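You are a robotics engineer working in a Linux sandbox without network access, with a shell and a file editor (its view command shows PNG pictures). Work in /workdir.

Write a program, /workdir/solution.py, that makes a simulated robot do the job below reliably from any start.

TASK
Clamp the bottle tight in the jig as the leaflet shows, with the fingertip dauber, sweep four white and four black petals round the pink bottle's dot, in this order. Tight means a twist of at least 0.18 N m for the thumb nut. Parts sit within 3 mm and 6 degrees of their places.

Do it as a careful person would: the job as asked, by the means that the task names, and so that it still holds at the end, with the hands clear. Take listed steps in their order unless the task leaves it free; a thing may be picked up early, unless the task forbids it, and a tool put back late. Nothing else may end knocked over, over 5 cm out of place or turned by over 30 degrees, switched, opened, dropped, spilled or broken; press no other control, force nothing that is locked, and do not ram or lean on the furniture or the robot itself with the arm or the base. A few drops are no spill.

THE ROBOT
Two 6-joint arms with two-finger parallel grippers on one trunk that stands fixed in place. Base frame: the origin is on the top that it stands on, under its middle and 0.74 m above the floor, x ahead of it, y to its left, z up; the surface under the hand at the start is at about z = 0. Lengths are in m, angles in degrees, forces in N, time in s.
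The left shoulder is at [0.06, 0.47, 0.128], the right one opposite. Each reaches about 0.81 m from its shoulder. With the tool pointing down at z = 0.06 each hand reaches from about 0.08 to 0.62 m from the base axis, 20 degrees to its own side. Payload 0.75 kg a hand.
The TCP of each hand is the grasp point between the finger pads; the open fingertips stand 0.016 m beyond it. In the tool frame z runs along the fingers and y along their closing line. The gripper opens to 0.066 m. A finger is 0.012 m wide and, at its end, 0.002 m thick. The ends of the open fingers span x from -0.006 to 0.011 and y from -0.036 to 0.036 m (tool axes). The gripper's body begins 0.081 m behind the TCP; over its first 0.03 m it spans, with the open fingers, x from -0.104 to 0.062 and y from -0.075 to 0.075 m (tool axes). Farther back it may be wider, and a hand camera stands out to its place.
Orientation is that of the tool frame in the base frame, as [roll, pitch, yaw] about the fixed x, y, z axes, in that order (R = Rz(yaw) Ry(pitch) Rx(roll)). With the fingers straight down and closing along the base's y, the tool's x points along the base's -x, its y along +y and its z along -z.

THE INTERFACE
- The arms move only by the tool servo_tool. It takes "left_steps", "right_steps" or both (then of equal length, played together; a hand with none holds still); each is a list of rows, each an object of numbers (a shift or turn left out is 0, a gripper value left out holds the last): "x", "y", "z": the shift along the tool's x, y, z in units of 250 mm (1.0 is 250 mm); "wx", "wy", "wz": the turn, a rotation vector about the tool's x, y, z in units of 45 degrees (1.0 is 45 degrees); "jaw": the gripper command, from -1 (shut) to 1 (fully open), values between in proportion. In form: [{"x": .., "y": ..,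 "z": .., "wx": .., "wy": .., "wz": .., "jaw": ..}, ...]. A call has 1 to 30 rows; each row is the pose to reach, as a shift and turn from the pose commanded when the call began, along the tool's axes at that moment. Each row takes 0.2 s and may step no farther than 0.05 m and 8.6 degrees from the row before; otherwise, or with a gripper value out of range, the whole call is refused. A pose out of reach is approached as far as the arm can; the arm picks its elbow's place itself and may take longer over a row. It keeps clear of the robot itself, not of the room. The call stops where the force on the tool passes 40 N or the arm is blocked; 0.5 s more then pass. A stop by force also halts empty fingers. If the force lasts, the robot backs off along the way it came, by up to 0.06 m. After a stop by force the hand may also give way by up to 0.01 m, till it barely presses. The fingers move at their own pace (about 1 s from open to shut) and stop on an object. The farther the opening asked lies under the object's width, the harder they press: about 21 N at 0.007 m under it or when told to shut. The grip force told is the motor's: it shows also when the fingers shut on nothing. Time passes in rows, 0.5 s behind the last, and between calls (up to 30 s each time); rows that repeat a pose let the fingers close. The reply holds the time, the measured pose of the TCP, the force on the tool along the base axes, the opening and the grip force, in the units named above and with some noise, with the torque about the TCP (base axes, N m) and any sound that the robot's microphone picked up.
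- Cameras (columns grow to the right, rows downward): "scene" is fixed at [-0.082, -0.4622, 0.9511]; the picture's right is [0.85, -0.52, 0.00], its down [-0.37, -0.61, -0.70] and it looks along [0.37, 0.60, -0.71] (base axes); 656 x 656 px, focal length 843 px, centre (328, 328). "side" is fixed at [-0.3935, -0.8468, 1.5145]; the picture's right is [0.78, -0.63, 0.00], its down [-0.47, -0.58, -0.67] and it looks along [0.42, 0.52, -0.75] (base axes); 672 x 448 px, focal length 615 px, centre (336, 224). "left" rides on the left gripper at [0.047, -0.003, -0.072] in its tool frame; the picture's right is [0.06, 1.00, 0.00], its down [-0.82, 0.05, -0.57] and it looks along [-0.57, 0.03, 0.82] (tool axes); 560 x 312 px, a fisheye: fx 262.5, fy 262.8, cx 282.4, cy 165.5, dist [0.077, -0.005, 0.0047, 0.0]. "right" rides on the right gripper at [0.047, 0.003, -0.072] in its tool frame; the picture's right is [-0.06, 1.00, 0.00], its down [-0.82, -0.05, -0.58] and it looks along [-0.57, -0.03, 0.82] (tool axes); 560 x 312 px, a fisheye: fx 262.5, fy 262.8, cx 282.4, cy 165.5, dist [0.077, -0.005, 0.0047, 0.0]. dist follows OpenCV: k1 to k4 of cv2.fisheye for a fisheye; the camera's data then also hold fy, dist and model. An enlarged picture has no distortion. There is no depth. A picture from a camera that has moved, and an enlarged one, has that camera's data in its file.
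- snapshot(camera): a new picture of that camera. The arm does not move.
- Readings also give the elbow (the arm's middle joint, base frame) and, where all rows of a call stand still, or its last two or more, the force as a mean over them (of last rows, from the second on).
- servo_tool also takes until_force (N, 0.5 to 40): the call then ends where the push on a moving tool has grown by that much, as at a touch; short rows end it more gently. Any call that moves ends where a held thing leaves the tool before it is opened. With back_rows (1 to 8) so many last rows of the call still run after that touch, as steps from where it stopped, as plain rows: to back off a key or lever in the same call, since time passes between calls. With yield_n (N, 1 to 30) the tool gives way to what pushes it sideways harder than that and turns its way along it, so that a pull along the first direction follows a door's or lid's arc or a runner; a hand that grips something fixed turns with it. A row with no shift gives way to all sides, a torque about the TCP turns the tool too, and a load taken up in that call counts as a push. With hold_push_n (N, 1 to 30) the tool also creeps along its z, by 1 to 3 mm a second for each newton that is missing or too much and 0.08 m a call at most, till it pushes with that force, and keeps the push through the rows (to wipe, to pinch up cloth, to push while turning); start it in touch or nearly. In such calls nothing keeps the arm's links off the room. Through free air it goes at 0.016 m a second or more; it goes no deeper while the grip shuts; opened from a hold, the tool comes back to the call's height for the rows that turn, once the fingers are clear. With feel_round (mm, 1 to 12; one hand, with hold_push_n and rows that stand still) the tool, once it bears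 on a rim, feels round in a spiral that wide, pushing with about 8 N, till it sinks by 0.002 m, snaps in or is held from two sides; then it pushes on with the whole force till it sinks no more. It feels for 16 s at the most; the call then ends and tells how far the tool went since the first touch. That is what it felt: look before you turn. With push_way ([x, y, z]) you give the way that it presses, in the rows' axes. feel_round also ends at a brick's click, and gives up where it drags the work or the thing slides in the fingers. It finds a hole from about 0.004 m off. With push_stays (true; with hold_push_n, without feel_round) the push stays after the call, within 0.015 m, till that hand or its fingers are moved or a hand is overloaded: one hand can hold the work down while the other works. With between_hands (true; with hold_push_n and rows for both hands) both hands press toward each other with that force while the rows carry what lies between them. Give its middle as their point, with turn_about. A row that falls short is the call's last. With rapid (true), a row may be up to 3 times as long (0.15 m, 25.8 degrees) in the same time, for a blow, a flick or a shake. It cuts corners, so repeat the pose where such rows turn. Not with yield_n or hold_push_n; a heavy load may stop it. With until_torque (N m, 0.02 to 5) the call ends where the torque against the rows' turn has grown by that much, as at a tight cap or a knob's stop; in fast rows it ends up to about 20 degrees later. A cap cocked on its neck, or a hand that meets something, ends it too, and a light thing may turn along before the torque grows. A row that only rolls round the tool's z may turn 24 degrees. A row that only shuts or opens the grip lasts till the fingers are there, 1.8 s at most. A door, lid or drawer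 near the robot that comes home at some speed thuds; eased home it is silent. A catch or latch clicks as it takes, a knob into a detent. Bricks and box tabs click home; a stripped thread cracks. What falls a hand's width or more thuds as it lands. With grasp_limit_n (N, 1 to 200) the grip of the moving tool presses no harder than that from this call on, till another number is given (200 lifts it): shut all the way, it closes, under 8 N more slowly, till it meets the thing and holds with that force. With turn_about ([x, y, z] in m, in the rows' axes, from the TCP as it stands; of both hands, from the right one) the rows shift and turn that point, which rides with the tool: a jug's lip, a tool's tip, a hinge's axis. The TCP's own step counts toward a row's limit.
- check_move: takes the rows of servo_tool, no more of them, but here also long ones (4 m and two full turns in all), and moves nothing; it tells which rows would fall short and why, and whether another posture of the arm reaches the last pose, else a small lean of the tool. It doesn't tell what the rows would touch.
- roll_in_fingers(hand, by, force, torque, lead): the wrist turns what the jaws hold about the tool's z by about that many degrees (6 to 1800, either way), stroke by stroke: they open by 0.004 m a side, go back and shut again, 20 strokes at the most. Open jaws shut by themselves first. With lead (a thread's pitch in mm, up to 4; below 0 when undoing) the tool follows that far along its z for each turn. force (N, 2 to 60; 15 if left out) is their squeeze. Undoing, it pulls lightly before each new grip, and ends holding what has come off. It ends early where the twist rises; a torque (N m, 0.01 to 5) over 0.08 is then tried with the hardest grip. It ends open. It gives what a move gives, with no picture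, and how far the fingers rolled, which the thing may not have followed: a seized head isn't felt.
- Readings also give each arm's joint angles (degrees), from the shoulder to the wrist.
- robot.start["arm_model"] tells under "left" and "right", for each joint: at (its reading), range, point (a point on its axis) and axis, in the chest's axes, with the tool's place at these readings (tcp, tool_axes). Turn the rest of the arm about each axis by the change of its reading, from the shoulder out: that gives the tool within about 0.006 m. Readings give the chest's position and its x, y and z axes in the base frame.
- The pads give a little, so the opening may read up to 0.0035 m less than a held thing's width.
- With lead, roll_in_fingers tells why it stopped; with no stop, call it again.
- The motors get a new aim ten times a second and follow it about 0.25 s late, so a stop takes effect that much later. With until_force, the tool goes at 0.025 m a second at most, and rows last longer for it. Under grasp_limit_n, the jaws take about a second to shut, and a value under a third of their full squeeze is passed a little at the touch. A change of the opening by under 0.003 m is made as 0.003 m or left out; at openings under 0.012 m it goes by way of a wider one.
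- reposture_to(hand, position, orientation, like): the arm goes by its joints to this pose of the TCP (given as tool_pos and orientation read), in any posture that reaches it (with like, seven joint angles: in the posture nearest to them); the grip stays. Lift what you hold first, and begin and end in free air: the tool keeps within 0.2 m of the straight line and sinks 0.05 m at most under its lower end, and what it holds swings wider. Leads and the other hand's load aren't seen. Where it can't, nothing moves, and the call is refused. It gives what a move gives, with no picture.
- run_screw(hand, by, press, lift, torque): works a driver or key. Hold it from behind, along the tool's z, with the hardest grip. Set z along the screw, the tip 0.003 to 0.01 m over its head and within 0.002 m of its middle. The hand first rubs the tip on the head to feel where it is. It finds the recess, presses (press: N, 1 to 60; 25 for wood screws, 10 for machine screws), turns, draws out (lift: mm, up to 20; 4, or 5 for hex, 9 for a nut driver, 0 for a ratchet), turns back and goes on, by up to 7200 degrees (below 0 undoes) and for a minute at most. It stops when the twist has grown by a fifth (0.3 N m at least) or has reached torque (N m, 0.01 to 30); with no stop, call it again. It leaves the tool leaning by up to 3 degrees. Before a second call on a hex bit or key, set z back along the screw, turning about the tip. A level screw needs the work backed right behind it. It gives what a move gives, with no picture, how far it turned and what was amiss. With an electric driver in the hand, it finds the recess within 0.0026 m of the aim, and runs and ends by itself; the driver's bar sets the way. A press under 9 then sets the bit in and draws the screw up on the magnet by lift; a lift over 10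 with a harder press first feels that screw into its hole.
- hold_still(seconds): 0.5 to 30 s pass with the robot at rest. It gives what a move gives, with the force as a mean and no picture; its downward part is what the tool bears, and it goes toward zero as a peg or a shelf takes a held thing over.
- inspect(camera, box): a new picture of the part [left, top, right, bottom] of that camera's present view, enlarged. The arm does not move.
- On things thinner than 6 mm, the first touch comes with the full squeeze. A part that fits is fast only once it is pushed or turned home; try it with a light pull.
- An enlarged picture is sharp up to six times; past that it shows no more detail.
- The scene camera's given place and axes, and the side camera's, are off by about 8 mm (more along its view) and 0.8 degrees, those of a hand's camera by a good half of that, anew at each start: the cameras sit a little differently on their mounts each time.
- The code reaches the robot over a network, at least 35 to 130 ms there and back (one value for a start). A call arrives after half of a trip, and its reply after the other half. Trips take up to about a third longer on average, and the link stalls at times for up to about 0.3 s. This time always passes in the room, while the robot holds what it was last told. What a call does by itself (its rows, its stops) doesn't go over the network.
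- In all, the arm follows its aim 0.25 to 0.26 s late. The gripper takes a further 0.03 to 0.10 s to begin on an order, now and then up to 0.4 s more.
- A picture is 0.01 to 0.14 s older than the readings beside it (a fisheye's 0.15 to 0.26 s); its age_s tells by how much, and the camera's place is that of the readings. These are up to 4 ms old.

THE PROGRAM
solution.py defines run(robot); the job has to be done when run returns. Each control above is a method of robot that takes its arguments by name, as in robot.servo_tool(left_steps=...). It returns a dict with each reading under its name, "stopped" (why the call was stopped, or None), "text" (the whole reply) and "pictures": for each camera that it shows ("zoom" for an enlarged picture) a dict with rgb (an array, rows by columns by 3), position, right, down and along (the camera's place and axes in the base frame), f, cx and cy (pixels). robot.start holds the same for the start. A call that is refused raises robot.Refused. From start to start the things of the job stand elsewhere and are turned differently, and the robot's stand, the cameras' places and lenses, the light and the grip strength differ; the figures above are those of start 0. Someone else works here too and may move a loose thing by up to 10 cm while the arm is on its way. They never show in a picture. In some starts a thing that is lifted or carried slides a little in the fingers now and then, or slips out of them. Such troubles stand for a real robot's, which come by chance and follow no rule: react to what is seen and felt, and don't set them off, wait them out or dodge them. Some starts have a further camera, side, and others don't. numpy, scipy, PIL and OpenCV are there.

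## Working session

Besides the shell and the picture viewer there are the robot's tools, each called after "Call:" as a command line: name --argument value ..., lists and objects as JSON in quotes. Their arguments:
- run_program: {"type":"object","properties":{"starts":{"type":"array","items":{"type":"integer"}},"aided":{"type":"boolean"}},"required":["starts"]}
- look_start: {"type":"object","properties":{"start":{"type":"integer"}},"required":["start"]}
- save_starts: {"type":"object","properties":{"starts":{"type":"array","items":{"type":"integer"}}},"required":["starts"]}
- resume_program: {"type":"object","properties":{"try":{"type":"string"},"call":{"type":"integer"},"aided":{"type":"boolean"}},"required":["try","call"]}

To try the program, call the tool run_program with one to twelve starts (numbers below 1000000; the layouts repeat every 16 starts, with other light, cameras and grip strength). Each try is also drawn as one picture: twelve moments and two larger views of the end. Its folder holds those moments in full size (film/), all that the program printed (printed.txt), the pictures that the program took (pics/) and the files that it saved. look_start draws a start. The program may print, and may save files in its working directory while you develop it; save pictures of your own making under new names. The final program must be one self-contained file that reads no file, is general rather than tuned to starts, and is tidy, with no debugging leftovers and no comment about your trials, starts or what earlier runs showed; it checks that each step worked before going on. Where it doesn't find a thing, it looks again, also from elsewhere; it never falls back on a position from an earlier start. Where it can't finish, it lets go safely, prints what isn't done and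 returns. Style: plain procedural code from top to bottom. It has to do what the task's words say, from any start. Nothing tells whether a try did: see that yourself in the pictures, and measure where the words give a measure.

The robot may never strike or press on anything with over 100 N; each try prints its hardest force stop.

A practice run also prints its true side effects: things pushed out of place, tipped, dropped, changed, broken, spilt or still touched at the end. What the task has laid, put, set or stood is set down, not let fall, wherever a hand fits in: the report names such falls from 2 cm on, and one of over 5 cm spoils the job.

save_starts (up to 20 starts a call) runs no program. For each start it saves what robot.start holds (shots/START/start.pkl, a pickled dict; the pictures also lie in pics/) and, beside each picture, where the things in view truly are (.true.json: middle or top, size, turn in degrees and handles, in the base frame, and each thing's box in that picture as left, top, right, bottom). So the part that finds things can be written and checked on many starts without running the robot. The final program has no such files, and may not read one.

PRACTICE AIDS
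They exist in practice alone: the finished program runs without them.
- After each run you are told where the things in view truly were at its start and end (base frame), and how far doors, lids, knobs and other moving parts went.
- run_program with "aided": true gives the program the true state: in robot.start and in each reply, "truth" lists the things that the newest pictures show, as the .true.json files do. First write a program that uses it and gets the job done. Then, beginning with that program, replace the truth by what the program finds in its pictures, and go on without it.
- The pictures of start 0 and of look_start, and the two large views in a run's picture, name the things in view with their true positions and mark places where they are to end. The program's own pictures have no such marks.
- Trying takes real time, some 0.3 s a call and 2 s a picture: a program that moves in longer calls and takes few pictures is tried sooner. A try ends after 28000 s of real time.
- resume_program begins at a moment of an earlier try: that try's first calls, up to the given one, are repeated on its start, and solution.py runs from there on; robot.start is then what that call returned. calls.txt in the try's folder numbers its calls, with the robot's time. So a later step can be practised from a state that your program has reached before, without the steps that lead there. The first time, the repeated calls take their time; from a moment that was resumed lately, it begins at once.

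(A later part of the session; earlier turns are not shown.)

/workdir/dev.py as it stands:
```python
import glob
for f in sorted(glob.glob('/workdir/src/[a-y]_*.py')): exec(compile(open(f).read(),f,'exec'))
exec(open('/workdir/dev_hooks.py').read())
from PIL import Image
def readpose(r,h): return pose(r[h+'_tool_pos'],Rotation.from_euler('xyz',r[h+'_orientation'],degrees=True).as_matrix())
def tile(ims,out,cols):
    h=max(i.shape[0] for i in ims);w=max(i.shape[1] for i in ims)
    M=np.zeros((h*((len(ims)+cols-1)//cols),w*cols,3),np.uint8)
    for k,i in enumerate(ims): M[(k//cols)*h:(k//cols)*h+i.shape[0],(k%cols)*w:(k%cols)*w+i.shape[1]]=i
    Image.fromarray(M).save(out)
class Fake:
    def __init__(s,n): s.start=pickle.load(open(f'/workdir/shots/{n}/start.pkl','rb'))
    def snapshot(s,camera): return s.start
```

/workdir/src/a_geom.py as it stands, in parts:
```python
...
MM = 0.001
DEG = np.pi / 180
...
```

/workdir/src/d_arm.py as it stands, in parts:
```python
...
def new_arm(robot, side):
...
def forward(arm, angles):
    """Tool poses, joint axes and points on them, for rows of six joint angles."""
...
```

```bash
cd /workdir && cat > /tmp/c.py <<'E'
exec(open('/workdir/dev.py').read())
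O=pickle.load(open('runs/017_start0/check.pkl','rb'))
arm=new_arm(Fake(0),'left')
rows=[]
for r,yaw,lean,z,bear,q,c,t in O:
    if 'joint 6' in t: continue
    bad='short' in t
    tools,axes,points=forward(arm,q);T=tools[0];sh,el,wr=points[0,[1,2,4]]
    knee=sh+Rotation.from_rotvec(-11.3*DEG*axes[0,1]).apply(el-sh)
    d=np.linalg.norm(np.linspace(T[:3,3],wr,30)[:,None]-np.linspace(sh,knee,40),axis=-1).min()
    rows.append((r,yaw,lean,z,bear,c/MM,bad,d/MM,q,t))
print(len(rows),sum(x[6] for x in rows))
for x in sorted(rows,key=lambda x:x[5]):
    if x[6] or x[5]<8: print('%.3f %4d %3d %.3f b%4d clear %5.1f'%x[:6],'BAD' if x[6] else 'ok ','%.0f'%x[7],x[8].round(0),x[9][27:95] if x[6] else '')
E
python3 /tmp/c.py
```

```text
250 73
0.121 -114 -10 0.008 b -48 clear -33.7 BAD 96 [  51.  -45.  168.   -1.   47. -111.]  row 5, 6 (row 5: the arm would meet the robot's body; short by 0.02
0.123 -113 -10 0.008 b  -9 clear -32.1 BAD 98 [  12.  -44.  168.   -1.   47. -111.]  row 5, 6 (row 5: the arm would meet the robot's body; short by 0.02
0.140  157 -10 0.008 b -89 clear -30.8 BAD 114 [ 89. -39. 166.   0.  43. 157.]  row 5, 6 (row 5: the arm would meet the robot's body; short by 0.01
0.124 -112 -10 0.008 b -53 clear -30.8 BAD 100 [  56.  -44.  167.   -1.   46. -109.]  row 5, 6 (row 5: the arm would meet the robot's body; short by 0.02
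0.121   79 -10 0.025 b -17 clear -26.8 BAD 102 [ 15. -48. 165.   1.  53.  77.]  row 5, 6 (row 5: the arm would meet the robot's body; short by 0.01
0.132 -152 -10 0.025 b -71 clear -23.1 BAD 109 [  73.  -45.  164.   -0.   51. -151.]  row 5, 6 (row 5: the arm would meet the robot's body; short by 0.00
0.143 -168   0 0.008 b  -4 clear -21.0 BAD 139 [   5.  -28.  159.   -0.   49. -168.]  row 6 (row 6: the arm would meet the robot's body; short by 0.022 m
0.132  -76 -10 0.025 b -29 clear -17.7 BAD 114 [ 31. -44. 163.  -1.  50. -74.]  row 5, 6 (row 5: the arm would meet the robot's body; short by 0.00
0.165  161 -10 0.008 b  -6 clear -17.1 BAD 138 [  6. -31. 162.   0.  39. 161.]  row 6 (row 6: the arm would meet the robot's body; short by 0.019 m
0.140  110 -10 0.008 b  18 clear -16.1 BAD 115 [-21. -38. 165.   1.  43. 108.]  row 5, 6 (row 5: the arm would meet the robot's body; short by 0.01
0.134   79 -10 0.025 b -55 clear -15.6 BAD 114 [ 54. -43. 163.   1.  50.  77.]  row 5, 6 (row 5: the arm would meet the robot's body; short by 0.01
0.136  -74 -10 0.025 b -12 clear -13.9 BAD 117 [ 14. -42. 163.  -1.  49. -72.]  row 5, 6 (row 5: the arm would meet the robot's body; short by 0.00
0.144  117 -10 0.008 b   3 clear -11.3 BAD 120 [ -5. -37. 165.   1.  42. 115.]  row 5, 6 (row 5: the arm would meet the robot's body; short by 0.00
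0.131   82 -10 0.060 b  16 clear  -8.0 BAD 118 [-19. -50. 158.   1.  61.  80.]  row 6 (row 6: the arm would meet the robot's body; short by 0.036 m
0.127  120   0 0.008 b -54 clear  -6.3 BAD 124 [ 53. -32. 161.   0.  50. 119.]  row 5, 6 (row 5: the arm would meet the robot's body; short by 0.01
0.124   83   0 0.025 b -86 clear  -6.0 BAD 125 [ 85. -35. 159.   0.  56.  82.]  row 6 (row 6: the arm would meet the robot's body; short by 0.044 m
0.135 -148   0 0.025 b   4 clear  -4.8 BAD 132 [  -4.  -33.  158.   -0.   55. -148.]  row 6 (row 6: the arm would meet the robot's body; short by 0.038 m
0.132   51 -10 0.008 b   0 clear  -4.3 BAD 112 [ -2. -39. 166.   0.  44.  49.]  row 5, 6 (row 5: the arm would meet the robot's body; short by 0.00
0.161  147 -10 0.008 b   0 clear  -3.1 BAD 134 [ -2. -32. 162.   0.  39. 146.]  row 6 (row 6: the arm would meet the robot's body; short by 0.033 m
0.150   61 -10 0.008 b  13 clear  -0.3 BAD 129 [-15. -34. 163.   1.  41.  60.]  row 6 (row 6: the arm would meet the robot's body; short by 0.046 m
0.164  163   0 0.008 b -43 clear   1.0 ok  160 [ 43. -22. 155.   0.  47. 163.] 
0.132   41 -10 0.008 b -47 clear   1.5 BAD 113 [ 46. -39. 166.   0.  44.  40.]  row 6 (row 6: the arm would meet the robot's body; short by 0.042 m
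0.122   23   0 0.008 b  -5 clear   2.7 BAD 125 [  5. -31. 161.   0.  50.  22.]  row 6 (row 6: the arm would meet the robot's body; short by 0.031 m
0.141  -32 -10 0.008 b  19 clear   3.0 BAD 122 [-18. -36. 164.  -0.  42. -31.]  row 6 (row 6: the arm would meet the robot's body; short by 0.031 m
0.123 -135   0 0.025 b -18 clear   3.0 BAD 120 [  20.  -37.  160.   -0.   57. -134.]  row 5, 6 (row 5: the arm would meet the robot's body; short by 0.01
0.126   81  10 0.008 b -46 clear   3.1 BAD 146 [ 45. -21. 155.  -0.  56.  80.]  row 5, 6 (row 5: the arm would meet the robot's body; short by 0.00
0.121  117  30 0.008 b -42 clear   3.6 BAD 163 [ 41.  -3. 145.  -0.  68. 117.]  row 6 (row 6: the arm would meet the robot's body; short by 0.032 m
0.128  -42   0 0.008 b -48 clear   3.8 BAD 131 [ 49. -30. 160.  -0.  50. -41.]  row 6 (row 6: the arm would meet the robot's body; short by 0.03 m 
0.160 -108 -10 0.008 b -26 clear   3.9 BAD 136 [  28.  -32.  162.   -1.   39. -106.]  row 6 (row 6: the arm would meet the robot's body; short by 0.034 m
0.132  156  10 0.025 b   0 clear   4.6 BAD 145 [ -1. -24. 153.  -0.  61. 156.]  row 6 (row 6: the arm would meet the robot's body; short by 0.032 m
0.125  -84  30 0.008 b -85 clear   4.9 BAD 169 [ 86.  -2. 144.   0.  68. -83.]  row 6 (row 6: the arm would meet the robot's body; short by 0.015 m
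0.197 -109  30 0.008 b -24 clear   5.6 ok  230 [  25.    8.  129.    0.   72. -109.] 
0.165  106  30 0.008 b -84 clear   5.7 ok  202 [ 83.   4. 136.  -0.  70. 106.] 
0.171  113  30 0.008 b -81 clear   5.7 ok  206 [ 81.   4. 135.  -0.  71. 113.] 
0.175 -113  30 0.008 b  10 clear   5.7 ok  210 [ -10.    5.  134.    0.   71. -113.] 
0.191  -96  30 0.008 b  -7 clear   5.7 ok  225 [  8.   7. 131.   0.  72. -96.] 
0.205  115  30 0.008 b -38 clear   5.8 ok  237 [ 38.   9. 128.  -0.  73. 115.] 
0.203  -86  30 0.008 b -68 clear   5.9 ok  237 [ 69.   9. 128.   0.  73. -86.] 
0.205  -87  30 0.008 b  -5 clear   5.9 ok  238 [  6.  10. 128.   0.  73. -87.] 
0.191 -119  30 0.008 b  10 clear   5.9 ok  224 [  -9.    7.  131.    0.   72. -119.] 
0.180  126  30 0.008 b -60 clear   6.2 ok  214 [ 60.   5. 133.  -0.  71. 126.] 
0.131   44   0 0.008 b -22 clear   6.2 BAD 134 [ 21. -29. 160.   0.  49.  44.]  row 6 (row 6: the arm would meet the robot's body; short by 0.03 m 
0.141   45  30 0.008 b -69 clear   6.9 ok  185 [ 69.   1. 141.  -0.  69.  45.] 
0.121  130   0 0.060 b  15 clear   6.9 BAD 119 [-17. -42. 155.   0.  68. 129.]  row 6 (row 6: the arm would meet the robot's body; short by 0.034 m
0.125  111   0 0.060 b  -7 clear   6.9 BAD 123 [  6. -41. 154.   0.  67. 110.]  row 6 (row 6: the arm would meet the robot's body; short by 0.033 m
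0.218 -141  30 0.008 b -46 clear   7.4 ok  246 [  47.   11.  125.    0.   74. -141.] 
0.183  142  30 0.008 b -73 clear   7.5 ok  215 [ 73.   6. 133.  -0.  71. 142.] 
0.199   38  30 0.008 b -77 clear   7.5 ok  236 [ 77.   9. 128.  -0.  72.  38.] 
0.173  122 -10 0.008 b -37 clear   7.5 BAD 148 [ 36. -28. 160.   0.  38. 121.]  row 6 (row 6: the arm would meet the robot's body; short by 0.028 m
0.128   54  20 0.008 b -12 clear   7.9 BAD 164 [ 12. -10. 149.  -0.  62.  54.]  row 6 (row 6: the arm would meet the robot's body; short by 0.012 m
0.121   76  20 0.025 b -18 clear   8.3 BAD 150 [ 18. -15. 149.  -0.  67.  76.]  row 6 (row 6: the arm would meet the robot's body; short by 0.032 m
0.146  133  20 0.008 b -36 clear   9.3 BAD 176 [ 36.  -8. 146.  -0.  62. 133.]  row 6 (row 6: the arm would meet the robot's body; short by 0.013 m
0.147  159  30 0.008 b  -5 clear   9.5 BAD 183 [  5.   0. 140.  -0.  69. 159.]  row 6 (row 6: the arm would meet the robot's body; short by 0.018 m
0.152  -44 -10 0.008 b -38 clear   9.6 BAD 131 [ 39. -33. 163.  -0.  40. -43.]  row 6 (row 6: the arm would meet the robot's body; short by 0.029 m
0.159  -75 -10 0.060 b -19 clear   9.8 BAD 145 [ 21. -41. 155.  -0.  56. -73.]  row 6 (row 6: the arm would meet the robot's body; short by 0.008 m
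0.131  -73  20 0.025 b -35 clear   9.9 BAD 160 [ 36. -13. 147.   0.  66. -73.]  row 6 (row 6: the arm would meet the robot's body; short by 0.025 m
0.147   23 -10 0.025 b -68 clear  11.6 BAD 131 [ 67. -38. 161.   0.  47.  23.]  row 6 (row 6: the arm would meet the robot's body; short by 0.013 m
0.165  -75 -10 0.025 b   3 clear  11.6 BAD 145 [ -2. -34. 159.  -0.  45. -73.]  row 6 (row 6: the arm would meet the robot's body; short by 0.018 m
0.179   70 -10 0.008 b -55 clear  11.8 BAD 157 [ 54. -26. 159.   0.  37.  69.]  row 6 (row 6: the arm would meet the robot's body; short by 0.011 m
0.193  -79 -10 0.008 b   4 clear  11.8 BAD 170 [ -4. -23. 156.  -0.  36. -77.]  row 6 (row 6: the arm would meet the robot's body; short by 0.004 m
0.188   96 -10 0.008 b -78 clear  11.8 BAD 164 [ 77. -24. 157.   1.  36.  94.]  row 6 (row 6: the arm would meet the robot's body; short by 0.008 m
0.128  -53  30 0.025 b -43 clear  12.1 BAD 165 [ 44.  -5. 142.   0.  72. -53.]  row 6 (row 6: the arm would meet the robot's body; short by 0.012 m
0.128   56  30 0.025 b -49 clear  12.3 BAD 165 [ 48.  -5. 142.  -0.  72.  56.]  row 6 (row 6: the arm would meet the robot's body; short by 0.015 m
0.159  140  10 0.008 b -21 clear  12.3 BAD 175 [ 21. -15. 150.  -0.  55. 140.]  row 6 (row 6: the arm would meet the robot's body; short by 0.007 m
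0.162  -38 -10 0.008 b -77 clear  12.4 BAD 142 [ 79. -30. 161.  -0.  39. -37.]  row 6 (row 6: the arm would meet the robot's body; short by 0.014 m
0.149  113   0 0.008 b  10 clear  14.5 BAD 147 [-12. -25. 158.   0.  48. 112.]  row 6 (row 6: the arm would meet the robot's body; short by 0.037 m
0.165  126 -10 0.025 b -59 clear  14.7 BAD 143 [ 58. -34. 159.   0.  45. 125.]  row 6 (row 6: the arm would meet the robot's body; short by 0.025 m
0.167  -58   0 0.008 b   0 clear  15.0 BAD 169 [  0. -20. 154.  -0.  46. -58.]  row 6 (row 6: the arm would meet the robot's body; short by 0.004 m
0.162  118   0 0.008 b -49 clear  15.0 BAD 160 [ 49. -22. 156.   0.  47. 117.]  row 6 (row 6: the arm would meet the robot's body; short by 0.024 m
0.161  132   0 0.008 b   7 clear  15.0 BAD 158 [ -8. -23. 156.   0.  47. 132.]  row 6 (row 6: the arm would meet the robot's body; short by 0.015 m
0.159  113   0 0.008 b -12 clear  15.0 BAD 157 [ 11. -23. 156.   0.  47. 112.]  row 6 (row 6: the arm would meet the robot's body; short by 0.02 m 
0.124 -110  10 0.060 b -72 clear  19.6 BAD 133 [  73.  -31.  150.    0.   71. -109.]  row 6 (row 6: the arm would meet the robot's body; short by 0.028 m
0.151  -96   0 0.025 b -60 clear  20.1 BAD 150 [ 62. -28. 155.  -0.  53. -95.]  row 6 (row 6: the arm would meet the robot's body; short by 0.026 m
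0.152 -124   0 0.060 b  11 clear  20.5 BAD 150 [ -10.  -34.  151.   -0.   63. -123.]  row 6 (row 6: the arm would meet the robot's body; short by 0.008 m
0.134   73  10 0.060 b  18 clear  20.8 BAD 145 [-19. -28. 148.  -0.  70.  72.]  row 6 (row 6: the arm would meet the robot's body; short by 0.025 m
0.143   89  20 0.025 b -10 clear  22.5 BAD 170 [  9. -11. 145.  -0.  66.  89.]  row 6 (row 6: the arm would meet the robot's body; short by 0.008 m
0.128  119  20 0.060 b -63 clear  23.0 BAD 142 [ 63. -20. 144.  -0.  76. 119.]  row 6 (row 6: the arm would meet the robot's body; short by 0.016 m
0.135  170  10 0.060 b   0 clear  23.0 BAD 141 [ -1. -29. 148.  -0.  71. 170.]  row 6 (row 6: the arm would meet the robot's body; short by 0.016 m
0.121   98  30 0.060 b -25 clear  23.0 BAD 139 [ 24. -12. 141.  -0.  81.  97.]  row 6 (row 6: the arm would meet the robot's body; short by 0.022 m
0.152 -112  10 0.025 b -68 clear  23.0 BAD 166 [  70.  -19.  149.    0.   60. -112.]  row 6 (row 6: the arm would meet the robot's body; short by 0.005 m
0.146 -123  20 0.025 b   2 clear  23.0 BAD 170 [  -2.  -11.  145.    0.   67. -123.]  row 6 (row 6: the arm would meet the robot's body; short by 0.004 m
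0.128  -63  30 0.060 b -38 clear  23.0 BAD 148 [ 39. -10. 139.   0.  81. -63.]  row 6 (row 6: the arm would meet the robot's body; short by 0.018 m
0.132  -90  10 0.060 b -40 clear  23.0 BAD 142 [ 42. -29. 148.   0.  70. -90.]  row 6 (row 6: the arm would meet the robot's body; short by 0.025 m
0.153  -91   0 0.025 b -37 clear  23.0 BAD 153 [ 39. -28. 155.  -0.  53. -90.]  row 6 (row 6: the arm would meet the robot's body; short by 0.025 m
0.156   85   0 0.025 b -67 clear  23.0 BAD 156 [ 66. -27. 154.   0.  53.  84.]  row 6 (row 6: the arm would meet the robot's body; short by 0.01 m 
0.144 -171  30 0.025 b -44 clear  23.0 BAD 173 [  45.   -3.  140.    0.   73. -171.]  row 6 (row 6: the arm would meet the robot's body; short by 0.015 m
0.129  -92  30 0.060 b   2 clear  23.0 BAD 147 [ -1. -11. 139.   0.  81. -92.]  row 6 (row 6: the arm would meet the robot's body; short by 0.011 m
0.122  -94  20 0.060 b -51 clear  23.0 BAD 138 [ 53. -21. 145.   0.  76. -94.]  row 6 (row 6: the arm would meet the robot's body; short by 0.029 m
```

```bash
cd /workdir; ls; ls src tools runs; wc -l src/* dev_hooks.py tools/*; cat build.sh last.sh
```

```text
__pycache__
build.sh
dev.py
dev_hooks.py
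dev_vis.py
last.sh
mont.py
pics
runs
shots
solution.py
src
start0
tools
runs:
001_start0
003_start0
004_start0
004_start3
004_start5
005_start0
005_start1
006_start0
006_start1
007_start0
007_start2
008_start0
008_start2
009_start0
009_start7
010_start0
011_start0
012_start0
013_start0
014_start0
015_start0
016_start0
017_start0

src:
a_geom.py
b_shapes.py
c_vision.py
d_arm.py
e_plan.py
f_look.py
g_find.py
h_handle.py

tools:
common.py
p2.py
plantest.py
refine.py
   62 src/a_geom.py
  144 src/b_shapes.py
  256 src/c_vision.py
  193 src/d_arm.py
  131 src/e_plan.py
  112 src/f_look.py
   84 src/g_find.py
  211 src/h_handle.py
   47 dev_hooks.py
   21 tools/common.py
   19 tools/p2.py
   13 tools/plantest.py
   54 tools/refine.py
 1347 total
#!/bin/bash
# build.sh main.py : development build
cat src/[a-y]_*.py dev_hooks.py "$@" > solution.py && python3 -m py_compile solution.py
#!/bin/bash
# last.sh [n]: printed text of the n-th last run
D=$(ls -d runs/*/ | tail -${1:-1} | head -1); echo $D; date
awk '/^   \[k/{printf " %s",$1;next}{printf "\n%s",$0}' ${D}printed.txt | cut -c1-200
```

```bash
cd /workdir; cat src/a_geom.py src/b_shapes.py
```

```text
from functools import cache
from heapq import heappop, heappush
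from itertools import product

import cv2
import numpy as np
from scipy.optimize import least_squares
from scipy.spatial import ConvexHull
from scipy.spatial.transform import Rotation

MM = 0.001
DEG = np.pi / 180


# ---------------------------------------------------------------- poses (4 x 4 matrices)

def pose(p=(0, 0, 0), R=np.eye(3)):
    T = np.eye(4)
    T[:3, :3], T[:3, 3] = R, p
    return T


def shift(x=0.0, y=0.0, z=0.0):
    return pose((x, y, z))


def turn(axis, degrees):
    return pose(R=Rotation.from_euler(axis, degrees, degrees=True).as_matrix())


def inv(T):
    return pose(-T[:3, :3].T @ T[:3, 3], T[:3, :3].T)


def carry(T, points):
    return np.asarray(points) @ T[:3, :3].T + T[:3, 3]


def from_vector(v):
    return pose(v[:3], Rotation.from_rotvec(v[3:]).as_matrix())


def to_vector(T):
    return np.r_[T[:3, 3], Rotation.from_matrix(T[:3, :3]).as_rotvec()]


def unit(v):
    return v / np.maximum(np.linalg.norm(v, axis=-1, keepdims=True), 1e-12)


def heading(T):
    return np.arctan2(T[1, 0], T[0, 0]) / DEG


def wrap(degrees, period=360):
    return (degrees + period / 2) % period - period / 2


def spread(mm, degrees):
    """Six standard deviations of a pose, from millimetres and degrees (one figure or three each)."""
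    return np.r_[np.ones(3) * mm * MM, np.ones(3) * degrees * DEG]


# ---------------------------------------------------------------- shapes (built from millimetres)

def stroke(a, b, pitch=2.0):
    """Points along a straight edge, each with the edge's direction."""
    a, b = np.array(a, float), np.array(b, float)
    length = np.linalg.norm(b - a)
    trim = min(1.0 / length, 0.3)
    s = np.linspace(trim, 1 - trim, max(1, int(length / pitch)))[:, None]
    return np.c_[(a + s * (b - a)) * MM, np.tile((b - a) / length, (len(s), 1))]


def polygon(corners, pitch=2.0):
    return np.concatenate([stroke(a, b, pitch) for a, b in zip(corners, np.roll(corners, -1, 0))])


def rectangle(y, width, depth, z, pitch=2.0):
    return polygon([(a * width / 2, y + b * depth / 2, z) for a, b in ((1, 1), (-1, 1), (-1, -1), (1, -1))], pitch)


def ring(x, y, z, radius, count=24):
    a = np.arange(count) * 2 * np.pi / count
    return np.c_[np.c_[x + radius * np.cos(a), y + radius * np.sin(a), z + 0 * a] * MM, -np.sin(a), np.cos(a), 0 * a]


def plate_edges(profile, thickness, smooth=()):
    """Edges of an upright plate with this (x, z) profile; smooth corners have no edge across."""
    half = thickness / 2
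    faces = [polygon([(x, y, z) for x, z in profile]) for y in (half, -half)]
    return faces + [stroke((x, -half, z), (x, half, z), 1.0) for k, (x, z) in enumerate(profile) if k not in smooth]


def solid(points, grow=-0.25):
    """The points' convex hull: its face planes, moved outward by grow, and its corners."""
    hull = ConvexHull(np.array(points, float))
    planes = np.unique(np.round(hull.equations, 5), axis=0)
    return {"planes": np.c_[planes[:, :3], (planes[:, 3] - grow) * MM], "corners": hull.points[hull.vertices] * MM}


def block(xs, ys, zs, grow=-0.25):
    return solid([(x, y, z) for x in xs for y in ys for z in zs], grow)


def slab(profile, thickness):
    return solid([(x, y, z) for x, z in profile for y in (thickness / 2, -thickness / 2)])


def turned(origin, axis, profile, grow=-0.4):
    """The convex solid of a (length, radius) profile turned round an axis."""
    u = np.array([0, 1.0, 0])
    v = np.cross(axis, u)
    return solid([np.array(origin) + s * np.array(axis) + r * (u * np.cos(a) + v * np.sin(a))
                  for s, r in profile for a in np.arange(12) * np.pi / 6], grow)


def lathe(origin, axis, profile, pitch=2.0):
    """Samples of a (length, radius) profile, from which a round part's contour is worked out."""
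    lengths, radii = np.array(profile, float).T
    s = np.arange(lengths[0] + 0.5, lengths[-1], pitch)
    slope = np.interp(s + 0.5, lengths, radii) - np.interp(s - 0.5, lengths, radii)
    return np.array(origin) * MM, np.array(axis, float), s * MM, np.interp(s, lengths, radii) * MM, slope


def shape(edges, solids, lathes=(), tint=None):
    return {"edges": np.concatenate([np.zeros((0, 6))] + list(edges)), "solids": solids, "lathes": lathes, "tint": tint}


def skin(solids, pitch):
    """Points spread over the surface of solids, about pitch millimetres apart."""
    points = []
    for body in solids:
        for a, b, c in body["corners"][ConvexHull(body["corners"]).simplices]:
            count = int(max(np.linalg.norm(side) for side in (a - b, b - c, c - a)) / (pitch * MM)) + 2
            u, v = np.triu_indices(count)
            points.append(a + np.outer(u, b - a) / (count - 1) + np.outer(count - 1 - v, c - a) / (count - 1))
    points = np.concatenate([body["corners"] for body in solids] + points)
    return points[np.unique(np.round(points / (0.8 * pitch * MM)), axis=0, return_index=True)[1]]


# ---------------------------------------------------------------- the things of the job

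PLATE, SLOT_FLOOR, STUD_TOP = 18.0, 6.0, 123.0     # heights in the jig, whose y runs toward the bottle's neck
# A tint is a set of weights for the logarithms of red, green and blue, and the least sum that counts.
TEAL, RED = ((-1, 0.5, 0.5), 0.08), ((1, -1, 0), 0.42)
YELLOW, PINK = ((0.3, 0.7, -1), 0.65), ((0.3, -1, 0.7), 0.0)
STUDS = ((36, 90), (-36, 90))
SLOTS = ((-105, 81), (-15, 81), (-154, 51), (154, 51))
BOTTLE_PROFILE = ((-145, 22), (-142, 28), (-137, 31.3), (-130, 33.4), (-120, 35.1), (-100, 35.8), (-15, 35.8),
                  (-5, 35.4), (5, 33.6), (15, 30.1), (25, 26.3), (35, 23.3), (45, 21.5), (70, 19.3), (100, 16.4),
                  (117, 13.8), (145, 13.3))


def jig_shape():
    edges = [rectangle(0, 110, 350, PLATE, 4), rectangle(0, 110, 350, 0, 8)]
    edges += [rectangle(y, length, 13, PLATE) for y, length in SLOTS] + [ring(x, y, STUD_TOP, 3, 12) for x, y in STUDS]
    studs = [turned((x, y, 0), (0, 0, 1), ((PLATE, 4), (STUD_TOP - 1, 4))) for x, y in STUDS]
    return shape(edges, [block((-55, 55), (-175, 175), (0, PLATE))] + studs,
                 [lathe((x, y, 0), (0, 0, 1), ((PLATE + 4, 4), (STUD_TOP - 2, 4))) for x, y in STUDS])


def saddle_shape():
    profile = [(-40, 0), (40, 0), (40, 45.5), (30, 45.5), (0, 15.5), (-30, 45.5), (-40, 45.5)]
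    halves = [slab([(-side, 0), (40 * side, 0), (40 * side, 45.5), (30 * side, 45.5), (-side, 14.5)], 12)
              for side in (1, -1)]
    return shape(plate_edges(profile, 11.8), halves, tint=TEAL)


def stop_shape():
    arc = [(14 + 11 * np.cos(a), 67 + 11 * np.sin(a)) for a in np.linspace(0, np.pi / 2, 4)]
    profile = [(-25, 0), (25, 0)] + arc + [(-x, z) for x, z in arc[::-1]]
    corners = [lathe((x, 0, 67), (0, 1, 0), ((-5.5, 11), (5.5, 11)), 0.7) for x in (14, -14)]
    return shape(plate_edges(profile, 11.8, smooth=range(2, 10)), [slab(profile, 12)], corners, RED)


def rest_shape():
    profile = [(-48, 0), (48, 0), (48, 74), (20, 74), (20, 35.7), (-20, 35.7), (-20, 74), (-48, 74)]
    posts = [block((20 * side, 48 * side), (-10, 10), (0, 74)) for side in (1, -1)]
    return shape(plate_edges(profile, 19.8) + [ring(x, 0, 74, 4.8, 16) for x, _ in STUDS],
                 posts + [block((-22, 22), (-10, 10), (0, 35.7))])


def bar_shape():
    profile = [(-48, 0), (48, 0), (48, 14), (-48, 14)]
    return shape(plate_edges(profile, 19.8) + [ring(x, 0, 14, 4.8, 16) for x, _ in STUDS], [slab(profile, 20)],
                 tint=YELLOW)


def nut_shape():
    return shape([ring(0, 0, 17, 13.3, 36), ring(0, 0, 17, 4.2, 16), ring(0, 0, 5.5, 13.7, 36)],
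                 [turned((0, 0, 0), (0, 0, 1), ((0, 7), (5.5, 13.7), (16, 13.7), (17, 13.3)))],
                 [lathe((0, 0, 0), (0, 0, 1), ((5.5, 13.7), (16, 13.7)), 1.0)])


def bottle_shape():
    """The bottle lies with its middle at the origin and its neck toward -x."""
    pieces = [turned((0, 0, 0), (-1, 0, 0), BOTTLE_PROFILE[a:b], -0.8) for a, b in ((0, 10), (9, 12), (11, 17))]
    ends = [ring(0, 0, -s, r, 24)[:, [2, 0, 1, 5, 3, 4]] for s, r in ((-145, 22), (144, 12))]
    return shape(ends, pieces, [lathe((0, 0, 0), (-1, 0, 0), BOTTLE_PROFILE[:-1])], PINK)


def rack_shape():
    slots = ((-75, 83), (-25, 53), (25, 83), (75, 53))
    return shape([rectangle(0, 100, 200, 14, 3)] + [rectangle(y, length, 15, 14) for y, length in slots],
                 [block((-50, 50), (-100, 100), (0, 14))])
```

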